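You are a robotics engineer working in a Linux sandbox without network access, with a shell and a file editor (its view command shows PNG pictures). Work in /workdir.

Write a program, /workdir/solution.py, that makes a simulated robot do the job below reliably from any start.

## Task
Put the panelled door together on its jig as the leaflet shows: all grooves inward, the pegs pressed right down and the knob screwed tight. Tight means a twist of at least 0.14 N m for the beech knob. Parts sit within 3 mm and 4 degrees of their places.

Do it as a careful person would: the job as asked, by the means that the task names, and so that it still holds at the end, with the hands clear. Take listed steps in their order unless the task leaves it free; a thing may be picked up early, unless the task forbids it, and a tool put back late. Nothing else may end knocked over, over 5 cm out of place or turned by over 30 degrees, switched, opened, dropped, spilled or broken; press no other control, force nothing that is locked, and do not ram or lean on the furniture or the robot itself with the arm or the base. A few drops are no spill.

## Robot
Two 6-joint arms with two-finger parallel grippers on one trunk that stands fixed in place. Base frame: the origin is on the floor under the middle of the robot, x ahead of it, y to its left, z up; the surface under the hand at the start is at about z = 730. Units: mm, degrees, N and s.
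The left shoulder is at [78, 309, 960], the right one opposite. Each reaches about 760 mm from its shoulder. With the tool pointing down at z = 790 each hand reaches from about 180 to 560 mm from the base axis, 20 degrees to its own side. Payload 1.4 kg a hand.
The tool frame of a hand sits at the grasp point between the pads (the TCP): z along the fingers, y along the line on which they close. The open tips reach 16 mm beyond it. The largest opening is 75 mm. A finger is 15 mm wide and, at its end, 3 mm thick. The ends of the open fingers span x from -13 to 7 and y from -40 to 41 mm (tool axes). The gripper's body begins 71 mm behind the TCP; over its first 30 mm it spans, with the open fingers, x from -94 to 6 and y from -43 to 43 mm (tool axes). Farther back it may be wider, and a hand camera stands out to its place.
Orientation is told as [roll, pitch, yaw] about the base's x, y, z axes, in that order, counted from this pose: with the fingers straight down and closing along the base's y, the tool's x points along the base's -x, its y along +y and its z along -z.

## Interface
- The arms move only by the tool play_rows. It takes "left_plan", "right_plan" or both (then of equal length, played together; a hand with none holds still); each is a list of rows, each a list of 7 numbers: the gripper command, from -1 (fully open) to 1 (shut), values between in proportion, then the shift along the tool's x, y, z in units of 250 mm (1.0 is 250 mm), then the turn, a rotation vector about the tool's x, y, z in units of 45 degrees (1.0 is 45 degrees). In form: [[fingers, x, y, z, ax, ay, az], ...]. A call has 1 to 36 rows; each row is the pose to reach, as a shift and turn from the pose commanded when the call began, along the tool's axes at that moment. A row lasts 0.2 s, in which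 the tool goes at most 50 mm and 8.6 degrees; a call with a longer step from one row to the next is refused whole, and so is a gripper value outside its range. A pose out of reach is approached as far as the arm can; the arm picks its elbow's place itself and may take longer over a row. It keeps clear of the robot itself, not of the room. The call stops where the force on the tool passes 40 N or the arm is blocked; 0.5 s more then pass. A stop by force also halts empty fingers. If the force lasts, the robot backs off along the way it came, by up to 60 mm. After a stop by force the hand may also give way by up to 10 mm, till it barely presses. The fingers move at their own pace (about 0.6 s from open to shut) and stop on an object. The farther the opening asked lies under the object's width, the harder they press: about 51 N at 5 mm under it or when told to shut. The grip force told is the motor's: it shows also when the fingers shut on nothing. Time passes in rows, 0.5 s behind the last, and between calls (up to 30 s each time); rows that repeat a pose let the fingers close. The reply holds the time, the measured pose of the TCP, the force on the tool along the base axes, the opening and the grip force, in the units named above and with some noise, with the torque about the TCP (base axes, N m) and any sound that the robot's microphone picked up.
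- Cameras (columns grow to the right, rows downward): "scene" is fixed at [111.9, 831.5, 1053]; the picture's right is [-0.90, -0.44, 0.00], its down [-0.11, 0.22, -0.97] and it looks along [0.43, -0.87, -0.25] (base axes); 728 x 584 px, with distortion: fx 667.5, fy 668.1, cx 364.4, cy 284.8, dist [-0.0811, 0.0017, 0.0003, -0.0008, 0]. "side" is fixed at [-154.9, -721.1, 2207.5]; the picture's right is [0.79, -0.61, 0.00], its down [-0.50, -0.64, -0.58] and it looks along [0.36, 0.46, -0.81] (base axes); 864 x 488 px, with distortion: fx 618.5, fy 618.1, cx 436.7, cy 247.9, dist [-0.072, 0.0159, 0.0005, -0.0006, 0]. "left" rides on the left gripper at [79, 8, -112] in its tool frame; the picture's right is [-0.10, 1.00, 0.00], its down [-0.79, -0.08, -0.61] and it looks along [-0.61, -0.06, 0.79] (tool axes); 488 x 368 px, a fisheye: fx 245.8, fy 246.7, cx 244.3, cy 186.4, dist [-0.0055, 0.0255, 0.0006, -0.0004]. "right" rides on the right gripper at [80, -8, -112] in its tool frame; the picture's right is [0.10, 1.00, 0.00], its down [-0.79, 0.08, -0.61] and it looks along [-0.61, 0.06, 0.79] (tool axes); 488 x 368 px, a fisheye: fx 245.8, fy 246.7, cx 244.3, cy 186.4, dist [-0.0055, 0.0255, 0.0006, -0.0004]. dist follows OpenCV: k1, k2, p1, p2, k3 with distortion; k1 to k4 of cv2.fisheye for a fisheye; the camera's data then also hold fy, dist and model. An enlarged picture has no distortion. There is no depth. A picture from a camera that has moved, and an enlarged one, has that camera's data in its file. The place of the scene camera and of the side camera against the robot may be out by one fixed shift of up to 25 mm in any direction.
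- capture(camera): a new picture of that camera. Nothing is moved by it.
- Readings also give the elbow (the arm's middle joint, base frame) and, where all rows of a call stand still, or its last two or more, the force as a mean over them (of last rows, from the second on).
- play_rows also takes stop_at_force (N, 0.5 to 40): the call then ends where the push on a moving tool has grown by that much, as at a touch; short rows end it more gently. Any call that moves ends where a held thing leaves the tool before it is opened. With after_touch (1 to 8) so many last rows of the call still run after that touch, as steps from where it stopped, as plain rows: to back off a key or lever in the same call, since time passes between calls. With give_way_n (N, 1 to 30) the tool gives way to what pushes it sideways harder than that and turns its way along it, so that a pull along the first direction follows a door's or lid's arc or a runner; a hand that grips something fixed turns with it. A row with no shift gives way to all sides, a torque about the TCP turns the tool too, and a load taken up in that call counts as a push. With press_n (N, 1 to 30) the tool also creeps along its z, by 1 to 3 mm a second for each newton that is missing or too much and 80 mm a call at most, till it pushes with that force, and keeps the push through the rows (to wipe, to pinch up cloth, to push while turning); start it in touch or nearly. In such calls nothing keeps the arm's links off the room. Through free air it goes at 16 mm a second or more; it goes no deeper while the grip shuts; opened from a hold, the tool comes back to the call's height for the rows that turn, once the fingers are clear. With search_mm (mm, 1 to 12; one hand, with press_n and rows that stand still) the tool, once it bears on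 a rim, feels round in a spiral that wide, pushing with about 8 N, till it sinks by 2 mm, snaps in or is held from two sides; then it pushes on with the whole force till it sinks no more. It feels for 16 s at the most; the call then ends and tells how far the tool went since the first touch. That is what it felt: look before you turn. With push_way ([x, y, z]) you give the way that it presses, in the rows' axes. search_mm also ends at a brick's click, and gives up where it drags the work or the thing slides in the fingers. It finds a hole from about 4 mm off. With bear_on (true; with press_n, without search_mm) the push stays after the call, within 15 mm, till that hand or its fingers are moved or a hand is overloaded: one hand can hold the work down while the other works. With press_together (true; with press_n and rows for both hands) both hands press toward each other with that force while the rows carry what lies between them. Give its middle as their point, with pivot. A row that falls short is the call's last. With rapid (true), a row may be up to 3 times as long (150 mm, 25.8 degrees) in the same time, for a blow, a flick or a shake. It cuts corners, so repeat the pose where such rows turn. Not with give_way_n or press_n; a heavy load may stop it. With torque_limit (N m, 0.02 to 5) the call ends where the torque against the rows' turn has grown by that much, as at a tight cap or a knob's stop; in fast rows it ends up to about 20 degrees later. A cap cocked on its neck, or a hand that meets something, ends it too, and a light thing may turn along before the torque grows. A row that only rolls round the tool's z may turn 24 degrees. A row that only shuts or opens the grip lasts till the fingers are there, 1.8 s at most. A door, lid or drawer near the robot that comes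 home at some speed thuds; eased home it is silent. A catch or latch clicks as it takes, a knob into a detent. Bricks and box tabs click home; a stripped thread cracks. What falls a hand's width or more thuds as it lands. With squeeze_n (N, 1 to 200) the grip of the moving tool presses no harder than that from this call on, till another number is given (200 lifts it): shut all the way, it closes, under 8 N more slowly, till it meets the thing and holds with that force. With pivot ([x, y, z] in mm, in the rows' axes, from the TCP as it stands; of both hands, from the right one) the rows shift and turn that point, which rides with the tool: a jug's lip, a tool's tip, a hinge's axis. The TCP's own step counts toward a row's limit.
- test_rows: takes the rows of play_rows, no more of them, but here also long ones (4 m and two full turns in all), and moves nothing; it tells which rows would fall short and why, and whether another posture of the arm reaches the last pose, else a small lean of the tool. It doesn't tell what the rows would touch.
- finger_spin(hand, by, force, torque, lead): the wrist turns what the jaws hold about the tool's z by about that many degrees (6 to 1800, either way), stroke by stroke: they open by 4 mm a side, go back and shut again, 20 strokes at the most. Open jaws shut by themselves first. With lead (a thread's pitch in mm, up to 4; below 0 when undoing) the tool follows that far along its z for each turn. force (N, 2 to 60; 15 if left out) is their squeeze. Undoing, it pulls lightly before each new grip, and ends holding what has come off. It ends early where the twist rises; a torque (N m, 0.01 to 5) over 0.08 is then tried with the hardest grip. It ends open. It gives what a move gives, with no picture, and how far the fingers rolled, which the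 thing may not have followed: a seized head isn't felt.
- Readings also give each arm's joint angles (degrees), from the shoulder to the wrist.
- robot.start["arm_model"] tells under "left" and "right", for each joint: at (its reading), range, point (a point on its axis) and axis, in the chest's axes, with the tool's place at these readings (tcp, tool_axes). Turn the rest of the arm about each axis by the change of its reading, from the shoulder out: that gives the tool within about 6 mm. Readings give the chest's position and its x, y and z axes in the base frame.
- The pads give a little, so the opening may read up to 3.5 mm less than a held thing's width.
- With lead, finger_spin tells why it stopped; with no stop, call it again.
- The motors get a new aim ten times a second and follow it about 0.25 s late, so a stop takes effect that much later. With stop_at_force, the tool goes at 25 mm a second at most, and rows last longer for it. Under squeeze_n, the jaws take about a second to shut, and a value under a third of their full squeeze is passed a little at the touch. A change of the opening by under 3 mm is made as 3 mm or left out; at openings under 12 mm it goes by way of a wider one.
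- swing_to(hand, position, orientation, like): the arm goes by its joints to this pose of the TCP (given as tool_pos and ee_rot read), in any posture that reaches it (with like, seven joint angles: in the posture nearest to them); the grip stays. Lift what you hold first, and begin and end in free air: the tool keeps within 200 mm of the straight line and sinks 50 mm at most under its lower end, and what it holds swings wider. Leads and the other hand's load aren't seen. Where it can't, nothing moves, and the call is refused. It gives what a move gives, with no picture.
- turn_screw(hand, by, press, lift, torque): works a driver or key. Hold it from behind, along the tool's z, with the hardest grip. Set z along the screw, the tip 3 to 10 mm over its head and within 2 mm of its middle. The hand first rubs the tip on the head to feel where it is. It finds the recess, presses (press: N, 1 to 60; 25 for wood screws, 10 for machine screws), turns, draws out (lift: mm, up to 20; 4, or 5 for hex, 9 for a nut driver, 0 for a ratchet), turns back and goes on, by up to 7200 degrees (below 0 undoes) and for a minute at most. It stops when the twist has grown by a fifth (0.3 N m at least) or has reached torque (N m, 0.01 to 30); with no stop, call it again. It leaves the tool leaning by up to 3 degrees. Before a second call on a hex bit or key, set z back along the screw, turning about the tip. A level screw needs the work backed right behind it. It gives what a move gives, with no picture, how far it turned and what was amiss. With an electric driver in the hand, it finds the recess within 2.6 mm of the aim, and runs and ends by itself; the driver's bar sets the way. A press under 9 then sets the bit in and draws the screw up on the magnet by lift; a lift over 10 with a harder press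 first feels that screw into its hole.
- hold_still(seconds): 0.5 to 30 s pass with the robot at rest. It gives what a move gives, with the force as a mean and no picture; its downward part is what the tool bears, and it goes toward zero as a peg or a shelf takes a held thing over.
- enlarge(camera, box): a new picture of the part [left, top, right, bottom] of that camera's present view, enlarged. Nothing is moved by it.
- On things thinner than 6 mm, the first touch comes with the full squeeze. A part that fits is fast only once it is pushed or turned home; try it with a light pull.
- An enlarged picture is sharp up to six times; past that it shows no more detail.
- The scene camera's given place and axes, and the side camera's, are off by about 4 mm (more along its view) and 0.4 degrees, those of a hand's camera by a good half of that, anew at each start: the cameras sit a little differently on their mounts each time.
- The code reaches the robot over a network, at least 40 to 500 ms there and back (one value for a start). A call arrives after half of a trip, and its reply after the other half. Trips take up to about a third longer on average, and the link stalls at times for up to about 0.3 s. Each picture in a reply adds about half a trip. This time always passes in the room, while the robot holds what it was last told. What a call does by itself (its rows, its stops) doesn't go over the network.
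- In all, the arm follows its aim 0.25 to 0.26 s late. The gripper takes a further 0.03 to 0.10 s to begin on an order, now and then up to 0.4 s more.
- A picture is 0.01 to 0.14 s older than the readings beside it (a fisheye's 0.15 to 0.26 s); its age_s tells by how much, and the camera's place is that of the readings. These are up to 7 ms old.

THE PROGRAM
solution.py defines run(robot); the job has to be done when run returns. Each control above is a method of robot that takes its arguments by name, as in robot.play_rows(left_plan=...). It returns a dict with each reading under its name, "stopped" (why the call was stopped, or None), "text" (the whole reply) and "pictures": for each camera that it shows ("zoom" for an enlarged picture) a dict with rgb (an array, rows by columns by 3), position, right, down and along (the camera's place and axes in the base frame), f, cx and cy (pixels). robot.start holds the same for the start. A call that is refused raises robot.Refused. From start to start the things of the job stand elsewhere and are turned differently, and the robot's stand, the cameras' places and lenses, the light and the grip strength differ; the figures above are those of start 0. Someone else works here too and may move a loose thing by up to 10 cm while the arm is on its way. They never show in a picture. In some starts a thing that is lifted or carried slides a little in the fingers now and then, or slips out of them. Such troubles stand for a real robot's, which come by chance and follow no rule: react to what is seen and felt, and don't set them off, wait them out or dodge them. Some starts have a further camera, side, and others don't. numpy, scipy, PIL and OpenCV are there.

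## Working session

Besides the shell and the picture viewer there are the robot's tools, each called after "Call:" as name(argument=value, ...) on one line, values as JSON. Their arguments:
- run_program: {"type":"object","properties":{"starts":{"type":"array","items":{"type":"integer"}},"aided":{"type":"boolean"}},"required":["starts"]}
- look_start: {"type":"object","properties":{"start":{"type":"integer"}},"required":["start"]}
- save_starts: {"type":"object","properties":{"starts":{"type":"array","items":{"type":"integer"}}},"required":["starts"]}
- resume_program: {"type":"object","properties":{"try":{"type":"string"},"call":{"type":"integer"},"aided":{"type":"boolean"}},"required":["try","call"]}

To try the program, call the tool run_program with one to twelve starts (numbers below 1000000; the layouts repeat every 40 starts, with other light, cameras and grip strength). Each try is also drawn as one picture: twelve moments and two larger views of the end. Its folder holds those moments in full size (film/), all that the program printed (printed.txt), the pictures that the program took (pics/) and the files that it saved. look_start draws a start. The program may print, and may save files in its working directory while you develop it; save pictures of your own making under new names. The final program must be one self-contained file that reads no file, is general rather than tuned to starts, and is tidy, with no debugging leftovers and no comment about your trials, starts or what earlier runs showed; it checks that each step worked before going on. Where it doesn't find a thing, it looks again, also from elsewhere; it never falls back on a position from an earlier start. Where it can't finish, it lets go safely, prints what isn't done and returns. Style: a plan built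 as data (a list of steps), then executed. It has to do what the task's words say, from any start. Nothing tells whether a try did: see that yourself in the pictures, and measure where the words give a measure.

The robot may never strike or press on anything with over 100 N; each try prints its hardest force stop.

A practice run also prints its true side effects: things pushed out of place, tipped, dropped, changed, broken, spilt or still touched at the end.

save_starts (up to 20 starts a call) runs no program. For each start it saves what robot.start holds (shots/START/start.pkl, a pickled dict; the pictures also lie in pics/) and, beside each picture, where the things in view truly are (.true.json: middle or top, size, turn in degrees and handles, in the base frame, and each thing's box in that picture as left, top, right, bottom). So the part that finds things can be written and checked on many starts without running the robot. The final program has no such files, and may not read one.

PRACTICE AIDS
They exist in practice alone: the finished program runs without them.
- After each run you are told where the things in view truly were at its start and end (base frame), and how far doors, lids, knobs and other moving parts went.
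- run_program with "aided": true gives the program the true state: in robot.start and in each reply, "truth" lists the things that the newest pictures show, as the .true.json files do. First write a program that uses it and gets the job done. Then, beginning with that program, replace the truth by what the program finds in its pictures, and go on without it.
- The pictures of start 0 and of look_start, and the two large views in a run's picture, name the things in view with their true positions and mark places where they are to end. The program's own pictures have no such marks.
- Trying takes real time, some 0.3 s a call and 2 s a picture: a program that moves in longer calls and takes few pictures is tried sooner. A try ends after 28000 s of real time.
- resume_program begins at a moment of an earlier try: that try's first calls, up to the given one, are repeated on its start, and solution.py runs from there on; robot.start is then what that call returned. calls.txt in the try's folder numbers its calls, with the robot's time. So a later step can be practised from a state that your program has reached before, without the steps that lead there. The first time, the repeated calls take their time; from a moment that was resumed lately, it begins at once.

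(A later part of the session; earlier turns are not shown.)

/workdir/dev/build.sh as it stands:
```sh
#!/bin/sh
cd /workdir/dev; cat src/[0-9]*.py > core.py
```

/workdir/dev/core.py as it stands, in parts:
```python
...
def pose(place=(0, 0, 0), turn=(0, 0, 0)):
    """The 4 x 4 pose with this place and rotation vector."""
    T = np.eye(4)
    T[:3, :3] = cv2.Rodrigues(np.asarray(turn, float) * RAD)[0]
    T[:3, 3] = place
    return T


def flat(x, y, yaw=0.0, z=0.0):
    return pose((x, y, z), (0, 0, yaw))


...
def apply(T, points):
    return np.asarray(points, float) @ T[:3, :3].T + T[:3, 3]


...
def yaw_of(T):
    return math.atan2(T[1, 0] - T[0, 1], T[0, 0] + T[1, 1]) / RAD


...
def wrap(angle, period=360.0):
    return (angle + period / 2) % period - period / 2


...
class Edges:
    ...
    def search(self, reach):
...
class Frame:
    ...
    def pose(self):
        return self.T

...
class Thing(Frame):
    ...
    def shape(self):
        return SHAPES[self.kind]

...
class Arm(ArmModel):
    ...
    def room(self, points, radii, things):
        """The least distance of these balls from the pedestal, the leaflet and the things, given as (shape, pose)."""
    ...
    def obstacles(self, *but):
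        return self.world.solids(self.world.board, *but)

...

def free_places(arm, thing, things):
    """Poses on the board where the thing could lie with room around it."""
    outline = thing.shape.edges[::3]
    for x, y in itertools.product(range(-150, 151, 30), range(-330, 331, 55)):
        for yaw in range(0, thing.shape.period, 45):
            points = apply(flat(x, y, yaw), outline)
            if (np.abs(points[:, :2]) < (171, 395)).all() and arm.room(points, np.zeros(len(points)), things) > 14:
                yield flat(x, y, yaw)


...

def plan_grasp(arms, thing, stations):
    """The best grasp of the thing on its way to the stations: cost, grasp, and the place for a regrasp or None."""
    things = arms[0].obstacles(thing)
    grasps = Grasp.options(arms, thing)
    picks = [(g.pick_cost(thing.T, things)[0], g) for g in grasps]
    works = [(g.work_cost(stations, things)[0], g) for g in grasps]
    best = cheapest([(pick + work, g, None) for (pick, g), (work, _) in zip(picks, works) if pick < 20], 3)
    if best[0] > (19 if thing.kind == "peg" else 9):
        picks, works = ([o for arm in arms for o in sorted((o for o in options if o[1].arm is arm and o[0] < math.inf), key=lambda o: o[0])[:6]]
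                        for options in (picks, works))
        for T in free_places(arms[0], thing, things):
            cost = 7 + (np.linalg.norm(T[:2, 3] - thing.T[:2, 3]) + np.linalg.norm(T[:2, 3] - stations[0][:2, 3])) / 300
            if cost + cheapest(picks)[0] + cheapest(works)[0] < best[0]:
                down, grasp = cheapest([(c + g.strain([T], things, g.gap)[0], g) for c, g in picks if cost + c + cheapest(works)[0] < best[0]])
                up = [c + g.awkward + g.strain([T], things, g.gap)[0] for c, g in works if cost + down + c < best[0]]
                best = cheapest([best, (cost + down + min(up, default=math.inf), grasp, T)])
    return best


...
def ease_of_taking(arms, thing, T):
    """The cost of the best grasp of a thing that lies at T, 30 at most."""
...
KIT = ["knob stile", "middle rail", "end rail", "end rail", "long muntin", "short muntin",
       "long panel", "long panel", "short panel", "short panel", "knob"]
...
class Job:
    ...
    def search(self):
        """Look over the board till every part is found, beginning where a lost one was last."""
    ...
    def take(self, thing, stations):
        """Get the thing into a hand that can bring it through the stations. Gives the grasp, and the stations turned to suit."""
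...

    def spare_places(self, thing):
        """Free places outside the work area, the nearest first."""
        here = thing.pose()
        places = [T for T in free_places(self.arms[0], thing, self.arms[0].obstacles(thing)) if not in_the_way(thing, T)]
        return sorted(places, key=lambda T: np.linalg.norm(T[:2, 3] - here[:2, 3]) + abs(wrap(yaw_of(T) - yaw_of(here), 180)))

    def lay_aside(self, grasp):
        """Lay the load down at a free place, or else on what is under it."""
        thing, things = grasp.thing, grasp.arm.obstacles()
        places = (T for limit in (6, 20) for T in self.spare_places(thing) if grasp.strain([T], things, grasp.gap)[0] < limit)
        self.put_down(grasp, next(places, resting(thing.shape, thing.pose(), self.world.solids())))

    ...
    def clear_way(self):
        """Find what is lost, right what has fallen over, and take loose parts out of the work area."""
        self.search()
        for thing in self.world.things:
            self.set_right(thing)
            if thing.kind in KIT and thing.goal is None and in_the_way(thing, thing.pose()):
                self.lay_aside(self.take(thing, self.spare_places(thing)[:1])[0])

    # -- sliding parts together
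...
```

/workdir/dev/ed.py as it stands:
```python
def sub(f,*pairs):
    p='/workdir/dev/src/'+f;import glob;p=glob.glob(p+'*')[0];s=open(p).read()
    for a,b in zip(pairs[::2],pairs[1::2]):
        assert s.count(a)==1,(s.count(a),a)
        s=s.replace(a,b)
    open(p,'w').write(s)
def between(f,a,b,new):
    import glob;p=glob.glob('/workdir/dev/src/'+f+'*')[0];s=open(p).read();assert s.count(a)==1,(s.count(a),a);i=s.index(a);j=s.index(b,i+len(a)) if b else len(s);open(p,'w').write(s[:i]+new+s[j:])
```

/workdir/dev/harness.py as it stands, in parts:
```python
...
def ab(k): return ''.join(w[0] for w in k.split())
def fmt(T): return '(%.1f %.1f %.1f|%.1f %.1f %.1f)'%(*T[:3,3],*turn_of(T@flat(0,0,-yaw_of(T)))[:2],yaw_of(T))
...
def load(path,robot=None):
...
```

```bash
cd /workdir; cat dev/src/1_geometry.py; cat dev/src/3_vision.py
```

```text
"""Assemble the panelled door on its jig.

All places are told in the frame of the jig board: origin in the middle of its top, x toward the
fence, z up; units are mm, degrees and N. The hand cameras fit models of the parts to the edges in
their pictures. One Kalman filter keeps the parts' poses and the arms' errors together, so every
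look also calibrates the arm that took it. PLAN, at the end, lists the leaflet's steps.
"""
import contextlib
import functools
import itertools
import math

import cv2
import numpy as np
from scipy.optimize import linprog

# ------------------------------------------------------------------ geometry and kinematics

RAD = math.pi / 180
TOOL_DOWN = np.diag([-1.0, 1.0, -1.0, 1.0])
JOINT_LIMITS = np.array([[-148, 173], [-88, 118], [2, 175], [-88, 88], [2, 178], [-118, 118]], float)
JOINT_HOME = np.array([0, 0, 90, 90, 90, 0], float)


def pose(place=(0, 0, 0), turn=(0, 0, 0)):
    """The 4 x 4 pose with this place and rotation vector."""
    T = np.eye(4)
    T[:3, :3] = cv2.Rodrigues(np.asarray(turn, float) * RAD)[0]
    T[:3, 3] = place
    return T


def flat(x, y, yaw=0.0, z=0.0):
    return pose((x, y, z), (0, 0, yaw))


def inv(T):
    out = np.eye(4)
    out[:3, :3] = T[:3, :3].T
    out[:3, 3] = -T[:3, :3].T @ T[:3, 3]
    return out


def apply(T, points):
    return np.asarray(points, float) @ T[:3, :3].T + T[:3, 3]


def moved(T, x=0.0, y=0.0, z=0.0):
    out = T.copy()
    out[:3, 3] += (x, y, z)
    return out


def turn_of(T):
    return cv2.Rodrigues(np.ascontiguousarray(T[:3, :3]))[0].ravel() / RAD


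def yaw_of(T):
    return math.atan2(T[1, 0] - T[0, 1], T[0, 0] + T[1, 1]) / RAD


def tilt_of(T):
    return math.acos(np.clip(T[2, 2], -1, 1)) / RAD


def wrap(angle, period=360.0):
    return (angle + period / 2) % period - period / 2


def unit(v):
    return v / (np.linalg.norm(v, axis=-1, keepdims=True) + 1e-12)


def blend(A, B, count):
    """Poses on the straight way from A (left out) to B."""
    turn = turn_of(inv(A) @ B)
    out = []
    for s in np.arange(1, count + 1) / count:
        T = A @ pose(turn=turn * s)
        T[:3, 3] = A[:3, 3] + s * (B[:3, 3] - A[:3, 3])
        out.append(T)
    return out


def adjoint(T):
    """Maps a small motion of frame T in its own axes (mm, degrees) to a twist about the origin."""
    R = T[:3, :3]
    out = np.zeros((6, 6))
    out[:3, :3] = R
    out[:3, 3:] = np.cross(T[:3, 3], R.T).T * RAD
    out[3:, 3:] = R * RAD
    return out


def from_reading(place, angles):
    roll, pitch, yaw = angles
    return flat(place[0], place[1], yaw, place[2]) @ pose(turn=(0, pitch, 0)) @ pose(turn=(roll, 0, 0)) @ TOOL_DOWN


def to_reading(T):
    R = T @ TOOL_DOWN
    angles = math.atan2(R[2, 1], R[2, 2]), -math.asin(R[2, 0]), math.atan2(R[1, 0], R[0, 0])
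    return T[:3, 3].tolist(), [a / RAD for a in angles]


def chain(side, q):
    """Tool pose, joint points and joint axes of an arm (side 1 is the left one) in the base frame."""
    points = np.array([[60, 0, 960], [80, 0, 960], [80, 0, 1224], [325, 0, 1284], [325, 0, 1210], [325, 0, 1210]], float)
    axes = np.array([[0, 0, -side], [0, 1, 0], [0, 1, 0], [0, 1, 0], [side, 0, 0], [0, 0, side]], float)
    T = pose((0, 300 * side, 0))
    for i in range(6):
        step = pose(turn=axes[i] * (q[i] - JOINT_HOME[i]))
        step[:3, 3] = points[i] - step[:3, :3] @ points[i]
        points[i], axes[i] = apply(T, points[i]), T[:3, :3] @ axes[i]
        T = T @ step
    return T @ moved(TOOL_DOWN, 281, 0, 1043.7), points, axes


def forward(side, q):
    return chain(side, q)[0]


def inverse(side, T):
    """Joint angles for a tool pose in the base frame, or None beyond the arm's length."""
    x, z = T[:3, 0], T[:3, 2]
    wrist = T[:3, 3] - 166.3 * z - 44 * x - (60, 300 * side, 960)
    swing = math.atan2(wrist[1], wrist[0])
    out = np.array([math.cos(swing), math.sin(swing), 0])
    across = np.array([-out[1], out[0], 0])
    lean, pitch = math.asin(max(-1, min(1, z @ across))), math.atan2(-(z @ out), -z[2])
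    r, h = math.hypot(wrist[0], wrist[1]) + 74 * math.sin(pitch) - 20, wrist[2] + 74 * math.cos(pitch)
    upper, fore = 264, math.hypot(245, 60)
    cosine = (r * r + h * h - upper ** 2 - fore ** 2) / (2 * upper * fore)
    if abs(cosine) > 1:
        return None
    bend = math.acos(cosine)
    shoulder = math.atan2(r, h) - math.atan2(fore * math.sin(bend), upper + fore * math.cos(bend))
    elbow = bend + math.atan2(60, 245)
    x0 = -out * math.cos(pitch) + (0, 0, math.sin(pitch))
    y0 = (across - z * math.sin(lean)) / math.cos(lean)
    roll = math.atan2(x @ y0, x @ x0)
    return np.array([-side * swing, shoulder, elbow, pitch - shoulder - elbow + math.pi,
                     math.pi / 2 + side * lean, -side * roll]) / RAD


# ------------------------------------------------------------------ pictures

class View:
    """One picture with its lens, and the part of it that the hand's own gripper leaves free."""

    def __init__(self, picture):
        self.rgb = picture["rgb"]
        self.size = np.array(self.rgb.shape[1::-1])
        self.f = np.array([picture["f"], picture.get("fy", picture["f"])])
        self.centre = np.array([picture["cx"], picture["cy"]])
        self.fisheye = picture.get("model") == "fisheye"
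        self.dist = np.array(picture.get("dist", [0, 0, 0, 0]), float)
        u, _, v = np.linalg.svd(np.array([picture["right"], picture["down"], picture["along"]], float).T)
        self.given = pose(picture["position"])
        self.given[:3, :3] = u @ v
        self.wood = self.rgb.astype(np.float32) @ np.float32([0.9, 0.3, -0.45])
        self.free = np.ones(self.rgb.shape[:2], np.uint8)
        self.camera, self.contrast = self.given, 20.0

    def walnut(self):
        """High where the picture is as red and as dark as a peg."""
        red, green, _ = cv2.split(cv2.GaussianBlur(self.rgb.astype(np.float32) + 8, (0, 0), 0.9))
        return 1000 * (red / green) ** 2 / green.clip(50) ** 0.17

    def bend(self, angle):
        a2, k = angle * angle, self.dist
        return 1 + a2 * (k[0] + a2 * (k[1] + a2 * (k[2] + a2 * k[3])))

    def project(self, points):
        if self.fisheye:
            r = np.hypot(points[:, 0], points[:, 1]) + 1e-9
            angle = np.arctan2(r, points[:, 2])
            scale = angle * self.bend(angle) / r
        else:
            scale = 1 / np.maximum(points[:, 2], 1.0)
            scale *= 1 + self.dist[0] * np.minimum((points[:, :2] ** 2).sum(1) * scale ** 2, 1.5)
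        return points[:, :2] * scale[:, None] * self.f + self.centre

    def rays(self, pixels):
        u = (pixels - self.centre) / self.f
        if not self.fisheye:
            return unit(np.c_[u, np.ones(len(u))])
        angle = r = np.hypot(*u.T) + 1e-9
        for _ in range(5):
            angle = r / self.bend(angle)
        return np.c_[u * (np.sin(angle) / r)[:, None], np.cos(angle)]

    def shows(self, points, margin=4, masked=True):
        """Pixels of points in the camera's frame, and which of them are in sight."""
        px = self.project(points)
        ok = (points[:, 2] > 0.42 * np.linalg.norm(points, axis=1)) & ((px > margin) & (px < self.size - 1 - margin)).all(1)
        if masked:
            ok[ok] = self.free[px[ok, 1].round().astype(int), px[ok, 0].round().astype(int)] > 0
        return px, ok

    def hide_gripper(self, mount, gap):
        slabs = [np.r_[a, b] for sign in (-1, 1) for c in [finger_corners(gap, sign)] for a, b in zip(c, c[1:])]
        slabs += [np.array(list(itertools.product((-94, 8), (y, y + 23), (-59, -100)))) for y in (-46, -23, 0, 23)]
        for corners in slabs:
            hull = cv2.convexHull(self.project(apply(inv(mount), corners)).clip(-5000, 5000).round().astype(np.int32))
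            cv2.fillConvexPoly(self.free, hull, 0)
        self.free = cv2.erode(self.free, np.ones((3, 3), np.uint8), iterations=int(2 + self.f[0] / 130))

    def sample(self, image, pixels):
        p = pixels.astype(np.float32)
        return cv2.remap(image, p[..., 0], p[..., 1], cv2.INTER_CUBIC, borderMode=cv2.BORDER_REPLICATE)

    def edge_profiles(self, pixels, normals, reach, walnut):
        """Steps along each normal, and by how many percent the picture gets lighter, or redder, across each step."""
        image, percent = (self.walnut, 300) if walnut else (self.wood, 100)
        steps = np.arange(-reach - 1.25, reach + 1.3, 0.5)
        along = np.c_[normals[:, 1], -normals[:, 0]]
        line = pixels[:, None] + steps[:, None] * normals[:, None]
        level = sum(self.sample(image, line + k * along[:, None]) for k in (-1.3, 0, 1.3)) / 3
        return (steps[3:] + steps[:-3]) / 2, (level[:, 3:] - level[:, :-3]) * percent / (level.mean(1, keepdims=True).clip(0) + 15)


def plan_view(view, grid, screens, walnut=False):
    """A picture laid on a level grid of points: its brightness there, and how steeply each point is seen, or 0."""
    local = apply(inv(view.camera), grid.reshape(-1, 3))
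    px, ok = view.shows(local)
    ok[ok] = cast(screens, view.camera[:3, 3], unit(local[ok]) @ view.camera[:3, :3].T)[2] < 0
    level = view.sample(view.walnut if walnut else view.wood, px.clip(-1e4, 1e4).reshape(*grid.shape[:2], 2))
    return np.maximum(level, 0) + 5, (ok * (view.camera[2, 3] - grid[0, 0, 2]) / np.linalg.norm(local, axis=1)).reshape(level.shape)


def plan_map(views, grid, screens, board=None, walnut=False):
    """The pictures laid on a level grid of points: 1 where it is light, -1 where dark, 0 where unseen.

    Where the board's points are given, light means lighter than the board nearby, which holds in a shadow too.
    With walnut, it means redder than what is close beside.
    """
    total, weight = np.zeros(grid.shape[:2], np.float32), np.full(grid.shape[:2], 1e-9, np.float32)
    for view in views:
        level, steep = plan_view(view, grid, screens, walnut)
        seen = steep > (0 if board is None else 0.7)
        if seen.sum() > 500:
            if board is None:
                dark, light = np.percentile(level[seen], (8, 95))
                signed = 4 * (level - dark) / max(light - dark, 0.6 * dark) - 2
            else:
                cells, step = (9, 0.135) if walnut else (35, 0.5)
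                ground = np.where(seen, cv2.blur(level, (3, 3)), np.float32(999)) * board
                signed = (2 * np.log(level / (cv2.morphologyEx(ground, cv2.MORPH_OPEN, np.ones((cells, cells))) + 1)) / step - 2) * board
            w = seen * steep ** (1 if board is None else 10)
            total += w * signed.clip(-1, 1)
            weight += w
    return total / weight


def level_grid(xs, ys, z, step):
    x, y = np.meshgrid(np.arange(*xs, step), np.arange(*ys, step), indexing="ij")
    return np.dstack([x, y, np.full(x.shape, float(z))])


def footprint(shape, T, grid, grow=0.0):
    """Which grid points lie under the shape at pose T."""
    p = apply(inv(T), grid.reshape(-1, 3))[:, None, :2]
    inside = (p > shape.boxes[:, :2, 0] - grow) & (p < shape.boxes[:, :2, 1] + grow)
    return inside.all(2).any(1).reshape(grid.shape[:2])


def best_match(image, grid, radius, yaws, zones):
    """The score and pose at which a pattern fits the plan map best.

    zones(patch, T) gives, for the pattern at pose T, pairs of a sign (1 for light) and the patch's points in that zone.
    """
    step = grid[1, 0, 0] - grid[0, 0, 0]
    half = step * math.ceil(radius / step)
    patch = level_grid((-half, half + 1), (-half, half + 1), 0, step)
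    found = []
    for yaw in yaws:
        pattern = zones(patch, flat(0, 0, yaw))
        kernel = sum(sign * zone / zone.sum() for sign, zone in pattern) / len(pattern)
        score = cv2.filter2D(image, -1, kernel.astype(np.float32), borderType=cv2.BORDER_CONSTANT)
        i, j = np.unravel_index(score.argmax(), score.shape)
        found.append((score[i, j], flat(*grid[i, j, :2], yaw)))
    return max(found, key=lambda match: match[0])


def board_zones(patch, T):
    """Light table beside the board, dark between its ends, the light stile and fence, the dark work area."""
    x, y, _ = apply(inv(T), patch).transpose(2, 0, 1)
    y = np.abs(y)
    return [(1, (np.abs(x) < 150) & (y > 405) & (y < 445)), (-1, (np.abs(x) < 170) & (y > 330) & (y < 398)),
            (1, (x > 178) & (x < 210) & (y < 400)), (1, (x > 50) & (x < 100) & (y < 170)),
            (-1, (x > -170) & (x < 45) & (y < 170)), (-1, (x > 0) & (x < 45) & (y < 170)),
            (-1, (x > 40) & (x < 170) & (y > 176) & (y < 205))]


def likely_places(shape, image, grid):
    """The poses at which the plan map best shows a light footprint of this shape within a dark rim."""
    def zones(patch, T):
        return [(1, footprint(shape, T, patch)), (-1, footprint(shape, T, patch, 10) & ~footprint(shape, T, patch, 2))]

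    untried = np.ones(image.shape, bool)
    for _ in range(3):
        score, T = best_match(image * untried, grid, shape.length / 2 + 20, [0] if shape.period < 180 else range(0, 180, 5), zones)
        if score > 0.3:
            untried &= ~footprint(shape, T, grid)
            yield T


def outlined_places(shape, views, things, screens):
    """The poses at which edges that the known things don't explain best trace this shape, lying on top of the door."""
    (_, length), (_, width), (_, top) = max(shape.boxes, key=lambda box: (np.diff(box[:2]).prod(), box[2, 1]))
    grid, near, slopes, found = level_grid((-180, 180), (-300, 300), 20 + top, 2), np.ones((3, 3)), [], []
    for view in views:
        level, steep = plan_view(view, grid, screens)
        _, tone, which = (v.reshape(level.shape) for v in cast(things, view.camera[:3, 3], unit(grid.reshape(-1, 3) - view.camera[:3, 3])))
        blank = (steep > 0.5) & (which >= 0) & (cv2.morphologyEx(tone + 20.0 * which, cv2.MORPH_GRADIENT, near) == 0)
        slopes.append((np.dstack(np.gradient(cv2.GaussianBlur(np.log(level), (0, 0), 0.6))), cv2.erode(blank * 1.0, near)))
    patch, door = level_grid(*[(-2 * int(length / 2 + 10), 2 * int(length / 2 + 10) + 1)] * 2, 0, 2), (np.abs(grid) < (115, 175, 99)).all(2)
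    for yaw in range(0, 180, 2):
        (x, y, _), score = np.abs(apply(flat(0, 0, -yaw), patch)).transpose(2, 0, 1), 0
        for turn, sides in ((0, (np.abs(x - length) < 1.2) & (y < width)), (90, (np.abs(y - width) < 1.2) & (x < length))):
            axes = flat(0, 0, yaw + turn)[:2, :2]
            edge = sum(blank * (cv2.dilate((np.abs(slope @ axes) @ (20, -40)).clip(0, 1), near) - 0.3) for slope, blank in slopes)
            score += cv2.filter2D(edge, -1, sides * 1.0, borderType=cv2.BORDER_CONSTANT) * door
        found.append((score.max(), flat(*grid.reshape(-1, 3)[score.argmax(), :2], yaw)))
    peaks = [found[k] for k in range(90) if found[k][0] >= max(found[k - 1][0], found[k - 89][0])]
    return [T for _, T in sorted(peaks, key=lambda peak: -peak[0])[:3]]


def box_hits(boxes, origin, ways):
    """For each ray and box the distance to it (inf for a miss) and the axis of the face that is hit."""
    t = (boxes - origin[:, None]) / np.where(np.abs(ways) < 1e-9, 1e-9, ways)[:, None, :, None]
    near, far = np.minimum(t[..., 0], t[..., 1]), np.maximum(t[..., 0], t[..., 1]).min(2)
    enter = near.max(2)
    return np.where((enter < far) & (enter > 0), enter, np.inf), near.argmax(2)


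def cast(things, origin, ways, skip=None):
    """Distance, tone and index of what each ray meets first; beyond the board lies the light table.

    With skip, that thing is left out and the holes count too: this gives the background of its outline.
    """
    depth, tone, which = np.full(len(ways), np.inf), np.full(len(ways), TOP), np.full(len(ways), -1)
    for k, thing in enumerate(things):
        if k == skip:
            continue
        back = inv(thing.pose())
        start, local = apply(back, origin), ways @ back[:3, :3].T
        i = np.nonzero(box_hits(thing.shape.bounds[None], start, local)[0][:, 0] < depth)[0]
        reach, axis = box_hits(thing.shape.boxes, start, local[i])
        box, row = reach.argmin(1), np.arange(len(i))
        nearer = reach[row, box] < depth[i]
        i, box, row = i[nearer], box[nearer], row[nearer]
        depth[i], which[i] = reach[row, box], k
        tone[i] = thing.shape.tones[box, (axis[row, box] == 2).astype(int)]
        for *middle, radius in thing.shape.holes if skip is not None else ():
            tone[i[np.linalg.norm(start + local[i] * depth[i, None] - middle, axis=1) < radius + 1.5]] = UNSURE
    return depth, tone, which


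class Edges:
    """Edge points of one body in one view, with picture normals that point from dark to light.

    Sharp points lie right against the dark; the others have a side face of unknown brightness beside them.
    """

    def __init__(self, view, body, points, normals, sharp, walnut=False):
        self.view, self.body, self.points, self.normals, self.sharp = view, body, points, normals, sharp
        self.walnut, self.found, self.strength = walnut, None, None

    def linearise(self):
        """Pixels, their change along the normals for a twist of the body, and pixels per mm."""
        world = apply(self.body.pose(), self.points)
        local = apply(inv(self.view.camera), world)
        px = self.view.project(local)
        slope = np.stack([((self.view.project(local + 0.01 * axis) - px) * self.normals).sum(1) / 0.01
                          for axis in self.view.camera[:3, :3]], 1)
        return px, np.c_[slope, np.cross(world, slope)], np.linalg.norm(slope, axis=1)

    def search(self, reach):
        px = self.view.project(apply(inv(self.view.camera) @ self.body.pose(), self.points))
        steps, rise = self.view.edge_profiles(px, self.normals, reach, self.walnut)
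        k = (rise * np.exp(-0.4 * (steps / reach) ** 2))[:, 1:-1].argmax(1) + 1
        before, peak, after = (rise[np.arange(len(k)), k + d] for d in (-1, 0, 1))
        offset = 0.25 * (before - after) / np.minimum(before - 2 * peak + after, -1e-6)
        self.found = (px * self.normals).sum(1) + steps[k] + offset.clip(-0.5, 0.5)
        self.strength = np.where(np.abs(offset) < 0.5, peak, 0)


def picture_normals(view, local, ways):
    along = unit(view.project(local + 0.1 * ways) - view.project(local))
    return np.c_[-along[:, 1], along[:, 0]]


def seen_at(view, things, pixels, skip=None):
    return cast(things, view.camera[:3, 3], view.rays(pixels) @ view.camera[:3, :3].T, skip)[:2]


def box_edges(view, things, wanted):
    """The edges of the wanted things where the camera should see a light top against something darker."""
    pieces = []
    for k, thing in enumerate(things):
        if thing in wanted and not thing.shape.round:
            T = inv(view.camera) @ thing.pose()
            local = apply(T, thing.shape.edges)
            px, ok = view.shows(local)
            normals = picture_normals(view, local[ok], thing.shape.edge_ways[ok] @ T[:3, :3].T)
            pieces.append((np.full(ok.sum(), k), thing.shape.edges[ok], np.linalg.norm(local[ok], axis=1), normals, px[ok]))
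    if not pieces:
        return []
    owner, points, distance, normals, px = map(np.concatenate, zip(*pieces))
    (depth0, tone0), (depth1, tone1) = (seen_at(view, things, px + offset * normals) for offset in (-0.04, 0.04))
    on_edge = np.minimum(np.abs(depth0 - distance), np.abs(depth1 - distance)) < 1.2
    dark, light = np.minimum(tone0, tone1), np.maximum(tone0, tone1)
    normals *= np.sign(tone1 - tone0)[:, None]
    i = np.nonzero(on_edge & (dark >= 0) & (dark < TOP) & (light == TOP))[0]
    below, above = (seen_at(view, things, px[i] + offset * normals[i])[1] for offset in (-2.5, 2.5))
    sharp = np.zeros(len(owner), bool)
    sharp[i] = (below == DARK) & (dark[i] == DARK)
    i = i[(above == TOP) & (below != TOP)]
    return [Edges(view, things[k], points[j], normals[j], sharp[j]) for k in np.unique(owner[i]) for j in [i[owner[i] == k]]]


def marked_edges(view, things, body, points, ways, outward, tone, skip=None, masked=True, walnut=False):
    """Outline points of something of this tone that show against the opposite tone. Walnut shows by its redness against all."""
    T = inv(view.camera) @ body.pose()
    local = apply(T, points)
    px, ok = view.shows(local, masked=masked)
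    normals = picture_normals(view, local, ways @ T[:3, :3].T)
    normals *= np.sign(((view.project(local + 0.1 * outward @ T[:3, :3].T) - px) * normals).sum(1))[:, None]
    for offset in (0.3, 3.0):
        depth, behind = seen_at(view, things, px + offset * normals, skip)
        ok &= (walnut | (behind == TOP - tone)) & (depth > np.linalg.norm(local, axis=1) - 1.5 * offset - 1)
    return [Edges(view, body, points[ok], normals[ok] * (1 if tone == DARK else -1), ok[ok], walnut)] if ok.any() else []


def round_outline(shape, eye):
    """Points, directions and outward normals of the outline of a turned part seen from eye."""
    axis = unit(np.array([0, 0, shape.height / 2]) - eye)
    a = unit(np.cross(axis, (0.6, 0.8, 0.01)))
    rays = shape.skin - eye
    plane = np.c_[rays @ a, rays @ np.cross(axis, a)] / (rays @ axis)[:, None]
    hull = cv2.convexHull((plane * 1000).astype(np.float32), returnPoints=False).ravel()
    loop, head = shape.skin[hull], shape.head[hull]
    ways = np.roll(loop, -1, 0) - loop
    run = np.r_[0, np.cumsum(np.linalg.norm(ways, axis=1))]
    at = np.arange(0, run[-1], 2.0)
    k = np.searchsorted(run, at, "right") - 1
    at, k = (v[(head == np.roll(head, -1))[k]] for v in (at, k))
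    points = loop[k] + unit(ways[k]) * (at - run[k])[:, None]
    outward = unit(np.cross(ways[k], points - eye))
    return points, unit(ways[k]), outward * np.sign((outward * (points - loop.mean(0))).sum(1))[:, None]


def expected_edges(view, things, wanted):
    edges = box_edges(view, things, wanted)
    for k, thing in enumerate(things):
        if thing in wanted and thing.shape.round:
            outline = round_outline(thing.shape, apply(inv(thing.pose()), view.camera[:3, 3]))
            lit = (outline[2][:, 2] < 0.1) | (thing.hand is None) | (thing.shape.tone == DARK)    # the hand shades the top
            found = marked_edges(view, things, thing, *(v[lit] for v in outline), thing.shape.tone, skip=k)
            if thing.shape.tone == DARK and (thing.shape.fallen or thing.hand is None and not any(len(e.points) > 8 for e in found)):
                found = marked_edges(view, things, thing, *outline, TOP, skip=k, walnut=True)
            edges += found
        elif thing in wanted and thing.shape.holes:
            points = np.concatenate([ring(r, z, 16, x, y) for x, y, z, r in thing.shape.holes])
            outward = np.tile(ring(1, 0), (len(thing.shape.holes), 1))
            edges += marked_edges(view, things, thing, points, np.cross((0, 0, 1), outward), outward, DARK)
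    return edges


def finger_edges(view, things, hand):
    points, ways, outward = [], [], []
    for sign, (line, out) in itertools.product((-1, 1), zip(FINGER_OUTLINES, (-1, 1))):
        ends = np.array(line, float) * (1, sign, 1)
        points.append(np.linspace(*ends, 8))
        ways.append(np.tile(unit(ends[1] - ends[0]), (8, 1)))
        outward.append(np.tile((0, sign * out, 0), (8, 1)))
    return marked_edges(view, things, hand, *map(np.concatenate, (points, ways, outward)), DARK, masked=False)
```

```bash
cd /workdir; cat > dev/unused.py <<'E'
import ast,sys,collections,re
src=open(sys.argv[1]).read();tree=ast.parse(src)
loads=collections.Counter()
for n in ast.walk(tree):
    if isinstance(n,ast.Name) and isinstance(n.ctx,ast.Load): loads[n.id]+=1
    if isinstance(n,ast.Attribute) and isinstance(n.ctx,ast.Load): loads[n.attr]+=1
for n in ast.walk(tree):
    if isinstance(n,(ast.FunctionDef,ast.ClassDef)) and not loads[n.name] and not n.name.startswith('__') and n.name!='run': print('def',n.name)
    if isinstance(n,ast.Attribute) and isinstance(n.ctx,ast.Store) and not loads[n.attr]: print('attr',n.attr,n.lineno)
    if isinstance(n,(ast.Import,ast.ImportFrom)):
        for a in n.names:
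            if not loads[(a.asname or a.name).split('.')[0]]: print('import',a.name)
for n in tree.body:
    if isinstance(n,ast.Assign):
        for t in ast.walk(n):
            if isinstance(t,ast.Name) and isinstance(t.ctx,ast.Store) and not loads[t.id] and t.id!='_': print('global',t.id)
for f in ast.walk(tree):
    if isinstance(f,ast.FunctionDef):
        used={n.id for n in ast.walk(f) if isinstance(n,ast.Name) and isinstance(n.ctx,ast.Load)}
        for n in ast.walk(f):
            if isinstance(n,ast.Name) and isinstance(n.ctx,ast.Store) and n.id not in used and n.id!='_': print('local',f.name,n.id)
        for a in f.args.args:
            if a.arg not in used and a.arg not in('self','_'): print('arg',f.name,a.arg)
print('longest line',max(map(len,src.split('\n'))),'lines',src.count('\n'))
print([l for l in src.split('\n') if re.search(r'open\(|pickle|TODO|debug|start \d|truth',l)])
E
sh dev/build.sh; python3 dev/unused.py dev/core.py
```

```text
longest line 151 lines 2378
[]
```

```bash
cd /workdir; cat > /tmp/sp.py <<'E'
import sys;sys.path.insert(0,'/workdir/dev')
from harness import *
for run in ('067_start373','067_start379'):
    job=load(f'/workdir/runs/{run}/snap_19.pkl')
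    out=[]
    for t in job.world.things:
        if t.kind in KIT:
            T0=t.T;t.T=flat(-30,0,90)
            sp=job.spare_places(t)
            c=plan_grasp(job.arms,t,sp[:1])[0] if sp else None
            out.append(f'{ab(t.kind)}:{len(sp)}/{c if c is None else round(c,1)}');t.T=T0
    print(run,' '.join(out))
E
OMP_NUM_THREADS=1 python3 /tmp/sp.py; cat dev/drops.py | cut -c1-200; cat dev/exp_toss.py | cut -c1-200
```

```text
067_start373 ks:2/4.2 mr:1/1.3 er:2/9.1 er:0/None lm:2/1.3 sm:6/inf lp:1/0.3 lp:1/0.4 sp:2/0.2 sp:0/None k:0/None
067_start379 ks:10/16.0 mr:3/inf er:6/inf er:4/inf lm:4/2.3 sm:13/2.4 lp:1/inf lp:1/inf sp:4/2.6 sp:2/inf k:6/inf
"""Dev only: let go of things in mid carry to see where they end."""
from harness import *
def drop(job,thing,stations,rng,row=None):
    for _ in range(3):
        was=thing.T
        try: grasp,turned=job.take(thing,stations);break
        except Trouble as e:
            say(e);job.world.put(thing,was,(0.7,0.7,0,0,0,0));job.free_hands()
    arm=grasp.arm
    way=arm.route(arm.holding(moved(turned[0],z=0)))
    k=row if row is not None else int(rng.integers(2,max(3,min(len(way),18))))
    since=thing.pose();send=arm.send
    def opened(steps,**o):
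        rows=[[1.0 if i<k else 0.2,*(np.divide(s,250).tolist()),*(np.divide(t,45).tolist())] for i,(s,t) in enumerate(steps[:k+3])]
        arm.note(arm.robot.play_rows(**{arm.name+'_plan':rows}));arm.command=arm.other.command=None
        arm.load=None;job.world.let_fall(thing,since);raise Trouble('dropped')
    arm.send=opened
    try: arm.follow(way)
    except Trouble: pass
    del arm.send
    say('dropped',thing.kind,'row',k,'of',len(way),'hand',fmt(arm.pose()@TOOL_DOWN))
def truly(r,name):
    b=[t for t in r.truth if 'board' in t['name']];h=[t for t in r.truth if 'hinge' in t['name']];global B
    if b or h: B=b[0]['centre'] if b else np.add(h[0]['centre'],(-69,0,0))
    return [(round(t['centre'][0]-B[0]),round(t['centre'][1]-B[1]),round(t['centre'][2]-750),t['tilt']) for t in r.truth if t['name'].endswith(name)]
def trial(r,job,thing,stations,rng,row=None):
    name=thing.kind.split()[-1]
    drop(job,thing,stations,rng,row)
    for k in range(3):
        try:
            job.free_hands()
            if thing.lost: job.search()
            if not k: say(' found',thing.kind,fmt(thing.T),min(truly(r,name),key=lambda t:math.dist(t[:2],thing.T[:2,3])))
            job.set_right(thing);say(' ends',thing.kind,fmt(thing.T),min(truly(r,name),key=lambda t:math.dist(t[:2],thing.T[:2,3])));break
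        except Trouble as e:
            say('T',e,truly(r,name))
            if 'not found' in str(e) or k==1: raise
_pr=core.plan_righting
def pr(arms,t):
    T=_pr(arms,t);note('righting at',fmt(T),'from',fmt(t.T));return T
core.plan_righting=pr
def tumble(job,thing,rng,box=(-130,20,-150,150),z=8):
    """Take the thing and let it go, leaning, somewhere."""
    for _ in range(3):
        try: grasp,_=job.take(thing,[flat(-40,0,0,34)]);break
        except Trouble as e: say('T take',e);job.free_hands();job.set_right(thing)
    arm=grasp.arm
    for _ in range(300):
        lean=30 if thing.kind=='peg' else 48;a=rng.uniform(0,6.28)
        T=flat(rng.uniform(*box[:2]),rng.uniform(*box[2:]),rng.uniform(0,360),z+lean/4)@pose(turn=(lean*math.cos(a),lean*math.sin(a),0))
        if arm.stretch(arm.holding(T))<4 and arm.clearance(arm.holding(T),grasp.gap,arm.obstacles())>8: break
    with contextlib.suppress(Trouble):
        arm.travel(arm.holding(T));arm.set_gap(grasp.gap+10)
    if thing.hand: arm.load=None;job.world.let_fall(thing,thing.pose())
    arm.slide(moved(arm.pose(),z=35))
_drop=drop
def use_tumble(**k):
    global drop
    drop=lambda job,thing,st,rng,row: tumble(job,thing,rng,**k)

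def probe(r,job,name):
    """Log the true tilt around each call while a fallen thing is being stood up."""
    play=core.Arm.send
    def send(a,steps,**o):
        play(a,steps,**o);t=a.load
        if t is not None and t.shape.fallen and tilt_of(t.pose())>60:
            r.capture(camera=a.name);U=t.pose()@t.shape.axis
            say('  up',len(steps),'model',round(tilt_of(U),1),U[:3,3].round(1),'true',min(truly(r,name),key=lambda x:math.dist(x[:2],U[:2,3])),a.gap)
    core.Arm.send=send

def toss(job,thing,stations,rng,box=(-70,100,-130,130),z=30,spin=180):
    """Take the thing as for its work and let it go somewhere over the door."""
    for k in range(4):
        try: grasp,_=job.take(thing,stations);break
        except Trouble as e:
            say('T take',e)
            if k==3 or 'not found' in str(e): raise
            job.free_hands()
    arm=grasp.arm;since=thing.pose()
    for _ in range(500):
        T=flat(rng.uniform(*box[:2]),rng.uniform(*box[2:]),yaw_of(since)+rng.uniform(-spin,spin),z)@pose(turn=(*rng.uniform(-8,8,2),0))
        p=apply(T,thing.shape.edges)
        if arm.stretch(arm.holding(T))<6 and arm.clearance(arm.holding(T),grasp.gap+10,arm.obstacles())>8 and arm.room(p,0*p[:,0],arm.obstacles())>3: break
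    with contextlib.suppress(Trouble):
        arm.travel(arm.holding(T));arm.set_gap(min(75,grasp.gap+10))
    if thing.hand: arm.load=None;job.world.let_fall(thing,moved(since,z=10))
    arm.slide(moved(arm.pose(),z=35))
    say('tossed',thing.kind,'at',fmt(T))
def refind(r,job,thing):
    name=thing.kind.removeprefix('fallen ');near=lambda:min(truly(r,name),key=lambda t:math.dist(t[:2],thing.T[:2,3]),default=None)
    try: job.search()
    except Trouble as e: say('T',e,truly(r,name));raise
    say(' found',thing.kind[:6],fmt(thing.T),near())
    for k in range(3):
        if thing.shape.fallen or thing.lost:
            try: job.set_right(thing);say(' righted',fmt(thing.T),near())
            except Trouble as e: say('T',e,truly(r,name));job.free_hands()
def roll_over(job,thing,rng,box=(-130,10,-150,150),roll=68,z=9):
    """Take the thing and let it go rolled, so that it lands on its side."""
    for k in range(4):
        try: grasp,_=job.take(thing,[flat(-50,0,0,10)]);break
        except Trouble as e:
            say('T take',e)
            if k==3 or 'not found' in str(e): raise
            job.free_hands()
    arm=grasp.arm
    for k in range(3000):
        T=flat(rng.uniform(*box[:2]),rng.uniform(*box[2:]),rng.uniform(0,360),z+thing.shape.width/2+k/100)@pose(turn=(roll,0,0))
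        p=apply(T,thing.shape.edges)
        if arm.stretch(arm.holding(T))<4 and arm.clearance(arm.holding(T),grasp.gap,arm.obstacles())>6 and arm.room(p,0*p[:,0],arm.obstacles())>15: break
    with contextlib.suppress(Trouble):
        arm.travel(arm.holding(T));arm.set_gap(min(75,grasp.width+8))
    if thing.hand: arm.load=None;job.world.let_fall(thing,thing.pose())
    arm.slide(arm.pose()@pose((0,0,-35)))
    say('rolled',thing.kind,'at',fmt(T))
import sys;sys.path.insert(0,'/workdir/dev')
from drops import *
import drops
def run(robot):
    r=tap(robot,278);job=load('/workdir/runs/055_start327/snap_278.pkl',r);rng=np.random.default_rng(6);core.TRIES=5;drops.B=(485,5)
    try:
        for k in (8,9,10):
            a=PLAN[k][2];goal=flat(*a['goal']);st=[moved(goal,x-goal[0,3]) for x in (a['entry'],a['let_go'])]
            t=job.choose(a['kind'],goal,st)
            for _ in range(5):
                toss(job,t,st,rng,box=(-80,70,-150,150),z=34,spin=60);refind(r,job,t)
            job.attempt(*PLAN[k])
    except Trouble as e: say('TROUBLE',e)
    finally: snap(job);job.finish();finish()
```

```bash
cd /workdir; mkdir -p dev/bak/n && cp dev/src/*.py dev/bak/n/; python3 - <<'E'
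import sys;sys.path.insert(0,'/workdir/dev')
from ed import *
between('6','def free_places(','def plan_grasp(','''def grid_places(thing, step_x=30, step_y=55):
    return [flat(*place) for place in itertools.product(range(-150, 151, step_x), range(-330, 331, step_y), range(0, thing.shape.period, 45))]


def free_places(arm, thing, things, places=None):
    """Those of the poses, or of a grid over the board, at which the thing could lie with room around it."""
    outline = thing.shape.edges[::3]
    for T in places or grid_places(thing):
        points = apply(T, outline)
        if (np.abs(points[:, :2]) < (171, 395)).all() and arm.room(points, np.zeros(len(points)), things) > 14:
            yield T


def in_the_way(thing, T, margin=0):
    """Whether a thing lying at T reaches into the area in which the door is put together."""
    x, y, _ = apply(T, thing.shape.edges).T
    return ((x < 90 + margin) & (np.abs(y) < 174 + margin)).any()


def spare_places(arms, thing):
    """Free places outside the work area from which the thing can be taken again, the nearest first."""
    here = thing.pose()
    places = [T for T in grid_places(thing, 15, 15) if not in_the_way(thing, T, 12)]
    places.sort(key=lambda T: math.dist(T[:2, 3], here[:2, 3]) + abs(wrap(yaw_of(T) - yaw_of(here), 180)))
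    return (T for T in free_places(arms[0], thing, arms[0].obstacles(thing), places) if ease_of_taking(arms, thing, T) < 12)


''')
between('7','    def spare_places(self, thing):','    def lay_aside(','')
sub('7','for T in self.spare_places(thing) if','for T in spare_places(self.arms, thing) if',
'''                self.lay_aside(self.take(thing, self.spare_places(thing)[:1])[0])
''','''                for place in itertools.islice(spare_places(self.arms, thing), 1):
                    self.lay_aside(self.take(thing, [place])[0])
''')
E
sh dev/build.sh; cat > /tmp/sp.py <<'E'
import sys;sys.path.insert(0,'/workdir/dev')
from harness import *
for run in sys.argv[1:]:
    job=load(f'/workdir/runs/{run}/snap_19.pkl')
    out=[]
    for t in job.world.things:
        if t.kind in KIT:
            T0=t.T;t.T=flat(-50,np.sign(T0[1,3])*110,yaw_of(T0) if t.kind!='knob stile' else 80);t0=time.time()
            sp=list(itertools.islice(spare_places(job.arms,t),1))
            c=plan_grasp(job.arms,t,sp)[0] if sp else None
            out.append(f'{ab(t.kind)}:{sp[0][:2,3].astype(int) if sp else None}/{c if c is None else round(c,1)}/{time.time()-t0:.0f}s');t.T=T0
    print(run,' '.join(out))
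E
export OMP_NUM_THREADS=1; python3 /tmp/sp.py 067_start373 067_start381 & python3 /tmp/sp.py 067_start379 067_start370; wait
```

```text
067_start379 ks:[ 135 -105]/13.7/1s mr:[ 45 285]/1.6/0s er:[ 45 210]/10.8/2s er:None/None/2s lm:[-60 255]/1.4/0s sm:[-120  240]/1.5/1s lp:None/None/1s lp:None/None/1s sp:[ -45 -240]/0.4/0s sp:[ -45 -330]/0.2/1s k:[ 105 -210]/4.6/0s
067_start370 ks:[135 -30]/3.2/1s mr:[ 45 285]/1.0/0s er:None/None/1s er:[ 45 210]/1.0/0s lm:[-60 255]/1.4/0s sm:[-120  240]/1.7/1s lp:[  30 -270]/0.3/0s lp:[ 120 -270]/0.5/0s sp:[ -45 -240]/0.2/0s sp:[ -45 -330]/0.1/1s k:None/None/0s
067_start373 ks:[135 -30]/2.5/1s mr:[ 45 285]/1.0/1s er:[ 45 210]/1.0/1s er:None/None/1s lm:[-60 255]/1.3/0s sm:None/None/15s lp:[  30 -270]/0.3/0s lp:[ 120 -270]/0.4/0s sp:[ -45 -240]/0.3/0s sp:[ -45 -330]/0.1/1s k:None/None/0s
067_start381 ks:[135 -30]/1.7/1s mr:[ 45 285]/1.0/1s er:[ 45 210]/1.0/1s er:None/None/1s lm:[-60 255]/1.3/0s sm:[-120  315]/5.3/9s lp:[ 120 -270]/0.2/0s lp:[  30 -270]/0.2/0s sp:[ -45 -240]/0.1/0s sp:[ -45 -330]/0.1/1s k:None/None/0s
```

```bash
cd /workdir; python3 - <<'E'
import sys;sys.path.insert(0,'/workdir/dev')
from ed import *
sub('6','range(-330, 331, step_y)','range(-385, 386, step_y)','grid_places(thing, 15, 15)','grid_places(thing, 10, 11)')
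E
sh dev/build.sh; cat > /tmp/sp2.py <<'E'
import sys;sys.path.insert(0,'/workdir/dev')
from harness import *
for run in sys.argv[1:]:
    job=load(f'/workdir/runs/{run}/snap_19.pkl')
    print(run,[(ab(t.kind),t.T[:2,3].round().astype(int).tolist(),round(float(ease_of_taking(job.arms,t,t.T)),1),round(float(job.arms[0].room(apply(t.T,t.shape.edges),0*t.shape.edges[:,0],job.arms[0].obstacles(t))))) for t in job.world.things if t.kind in KIT])
E
export OMP_NUM_THREADS=1; python3 /tmp/sp2.py 067_start379 067_start373;  python3 /tmp/sp.py 067_start373 067_start381 & python3 /tmp/sp.py 067_start379 067_start370; wait
```

```text
067_start379 [('ks', [147, -1], 9.3, 26), ('mr', [62, 292], 1.3, 31), ('er', [62, 222], 1.0, 28), ('er', [62, 362], 1.0, 31), ('lm', [-74, 291], 0.8, 31), ('sm', [-139, 270], 0.8, 33), ('lp', [42, -285], 0.4, 0), ('lp', [41, -285], 0.3, 0), ('sp', [-48, -232], 0.3, 32), ('sp', [-48, -349], 0.2, 32), ('k', [-128, -373], 0.0, 24)]
067_start373 [('ks', [148, 0], 2.3, 26), ('mr', [62, 292], 0.5, 31), ('er', [62, 222], 0.5, 28), ('er', [62, 362], 0.5, 31), ('lm', [-76, 291], 0.8, 33), ('sm', [-139, 271], 30.0, 24), ('lp', [41, -285], 0.3, 31), ('lp', [128, -285], 0.3, 31), ('sp', [-49, -232], 0.2, 32), ('sp', [-49, -349], 0.2, 32), ('k', [-128, -372], 0.4, 23)]
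067_start379 ks:[ 140 -110]/14.1/1s mr:[ 50 275]/1.8/1s er:[ 50 209]/10.9/2s er:[ 50 352]/1.7/1s lm:[-60 264]/1.4/0s sm:[-120  231]/1.5/0s lp:None/None/1s lp:None/None/1s sp:[ -50 -231]/0.4/0s sp:[ -50 -341]/0.4/1s k:[ 100 -209]/3.6/0s
067_start370 ks:[140 -33]/3.7/1s mr:[ 50 275]/1.2/1s er:[ 50 352]/1.0/1s er:[ 40 209]/10.1/3s lm:[-60 264]/1.4/0s sm:[-120  231]/1.7/1s lp:[  30 -264]/0.3/0s lp:[ 120 -264]/0.5/1s sp:[ -50 -231]/0.2/0s sp:[ -50 -341]/0.3/1s k:[-110 -363]/0.0/0s
067_start373 ks:[140 -33]/2.7/2s mr:[ 50 275]/1.2/1s er:[ 40 209]/9.4/3s er:[ 50 352]/1.0/2s lm:[-60 264]/1.3/1s sm:None/None/36s lp:[  30 -264]/0.3/1s lp:[ 120 -264]/0.4/1s sp:[ -50 -231]/0.3/1s sp:[ -50 -341]/0.3/1s k:[-110 -363]/0.0/0s
067_start381 ks:[140 -33]/1.8/2s mr:[ 50 275]/1.2/1s er:[ 40 209]/10.1/3s er:[ 50 352]/10.6/3s lm:[-60 264]/1.3/1s sm:[-120  308]/6.6/18s lp:[ 120 -264]/0.2/1s lp:[  30 -264]/0.2/1s sp:[ -50 -231]/0.1/1s sp:[ -50 -341]/0.2/1s k:[-110 -363]/0.0/0s
```

```bash
cd /workdir; cat dev/replay.py | cut -c1-180; cat /tmp/b4.py | cut -c1-180; sed -n '/===== 1 /,/===== 2/p' runs/067_start379/trace.txt | cut -c1-170; python3 - <<'E'
import sys;sys.path.insert(0,'/workdir/dev')
from harness import *
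import glob,re
for d in sorted(glob.glob('/workdir/runs/06[57]_*')+glob.glob('/workdir/runs/05[45]_*')):
    m=re.search(r' 2@(\d+)',open(d+'/printed.txt').read())
    if not m: continue
    job=load(f'{d}/snap_{m[1]}.pkl');ts=[t for t in job.world.things if t.kind in KIT]
    for a,b in itertools.combinations(ts,2):
        if math.dist(a.T[:2,3],b.T[:2,3])<25: print(d,a.kind,fmt(a.T),b.kind,fmt(b.T))
E
```

```text
"""Offline: views and readings of a logged run."""
import glob,os,json,pickle
from harness import *
from PIL import Image
def looks(run):
    """{call number of the capture: (arm name, last reply, [views])}"""
    log=pickle.load(open(f'/workdir/runs/{run}/log.pkl','rb'))
    fs=sorted([f for f in glob.glob(f'/workdir/runs/{run}/pics/*.json') if not os.path.basename(f).startswith('000') and not f.endswith('true.json')],key=lambda f:int(os.path.basen
    caps=[];last=None
    for n,k,kw,r in log:
        if 'left_tool_pos' in r: last=r
        if k in('capture','enlarge'): caps.append((n,k,kw['camera'],last))
    out={}
    for f,(n,k,a,r) in zip(fs[len(fs)-len(caps):],caps):
        if k=='capture': cur=out[n]=(a,r,[f])
        else: cur[2].append(f)
    return out
def view(f):
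    j=json.load(open(f));j['rgb']=np.array(Image.open(f[:-5]+'.png').convert('RGB'));return View(j)
def at(job,L,n):
    a,r,fs=L[n];arm=job.arms[a=='right'];arm.note(r);arm.views=[view(f) for f in fs];return arm
import sys;sys.path.insert(0,'/workdir/dev')
from replay import *
import harness;harness.TAP=None
for run,ns in (('058_start327',(317,319,321,333,343,347)),('057_start327',(315,331,343,348,362,364,366,378,380,394))):
  L=looks(run)
  job=load(f'/workdir/runs/055_start327/snap_278.pkl');W=job.world
  t=job.part('short muntin');t.lost=True
  for n in sorted(L):
    if n>max(ns): break
    t.lost=True;t.trail=[t.T];arm=at(job,L,n);W.take_in(arm,arm.views)
    if n in ns:
        t0=time.time();W.find_lost(arm.views,False);f=W.agreement(arm.views,t);print(run,n,'lost' if t.lost else (t.kind,fmt(t.T),f.count,round(f.share,2)),round(time.time()-t0,1))
        if t.shape.fallen and not t.lost and n in (317,333):
            t0=time.time();T=plan_righting(job.arms,t);c,g,via=plan_grasp(job.arms,t,[T]);print('   right at',fmt(T),c,g.arm.name,g.offset,g.tilt,via,round(time.time()-t0,1))
[6 0s] ===== 1 finding the parts
[11 13s]  look l (5.1 301.6 218.1|-0.1 -0.0 90.1) corr [-3.7 -3.2  2. ]   [-1.7 -0.3 -0.4] 75.0
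[13 34s]  look l (8.3 137.3 213.5|-9.8 0.3 90.0) corr [-1.   1.3 -1.2] hs:59/0.80/0.6  [-0.5 -0.3  0.6] 75.0
[16 58s]  look r (4.5 -134.4 211.5|9.9 -0.0 -89.8) corr [-1.7  1.7 -1.2] hs:60/0.78/0.8  [-0.8 -0.7 -0.7] 75.0
[19 75s]  look r (-60.3 -268.9 197.9|-9.7 -15.0 91.1) corr [-1.2  1.6 -0.9]   [ 0.3 -0.8 -0.4] 75.0
[19 75s] DONE 1 finding the parts (from 6) 
[19 75s] ===== 2 right end rail
/workdir/runs/054_start280 long panel (39.9 -285.0 0.0|0.0 0.0 89.9) long panel (41.1 -285.8 0.0|0.0 0.0 90.0)
/workdir/runs/065_start369 long panel (40.8 -285.3 0.0|0.0 0.0 89.9) long panel (41.2 -284.9 0.0|0.0 0.0 89.9)
/workdir/runs/067_start377 long panel (41.1 -285.1 0.0|0.0 0.0 89.1) long panel (42.0 -285.0 0.0|0.0 0.0 90.1)
/workdir/runs/067_start379 long panel (41.8 -285.0 0.0|0.0 0.0 90.1) long panel (40.5 -285.2 0.0|0.0 0.0 90.8)
```

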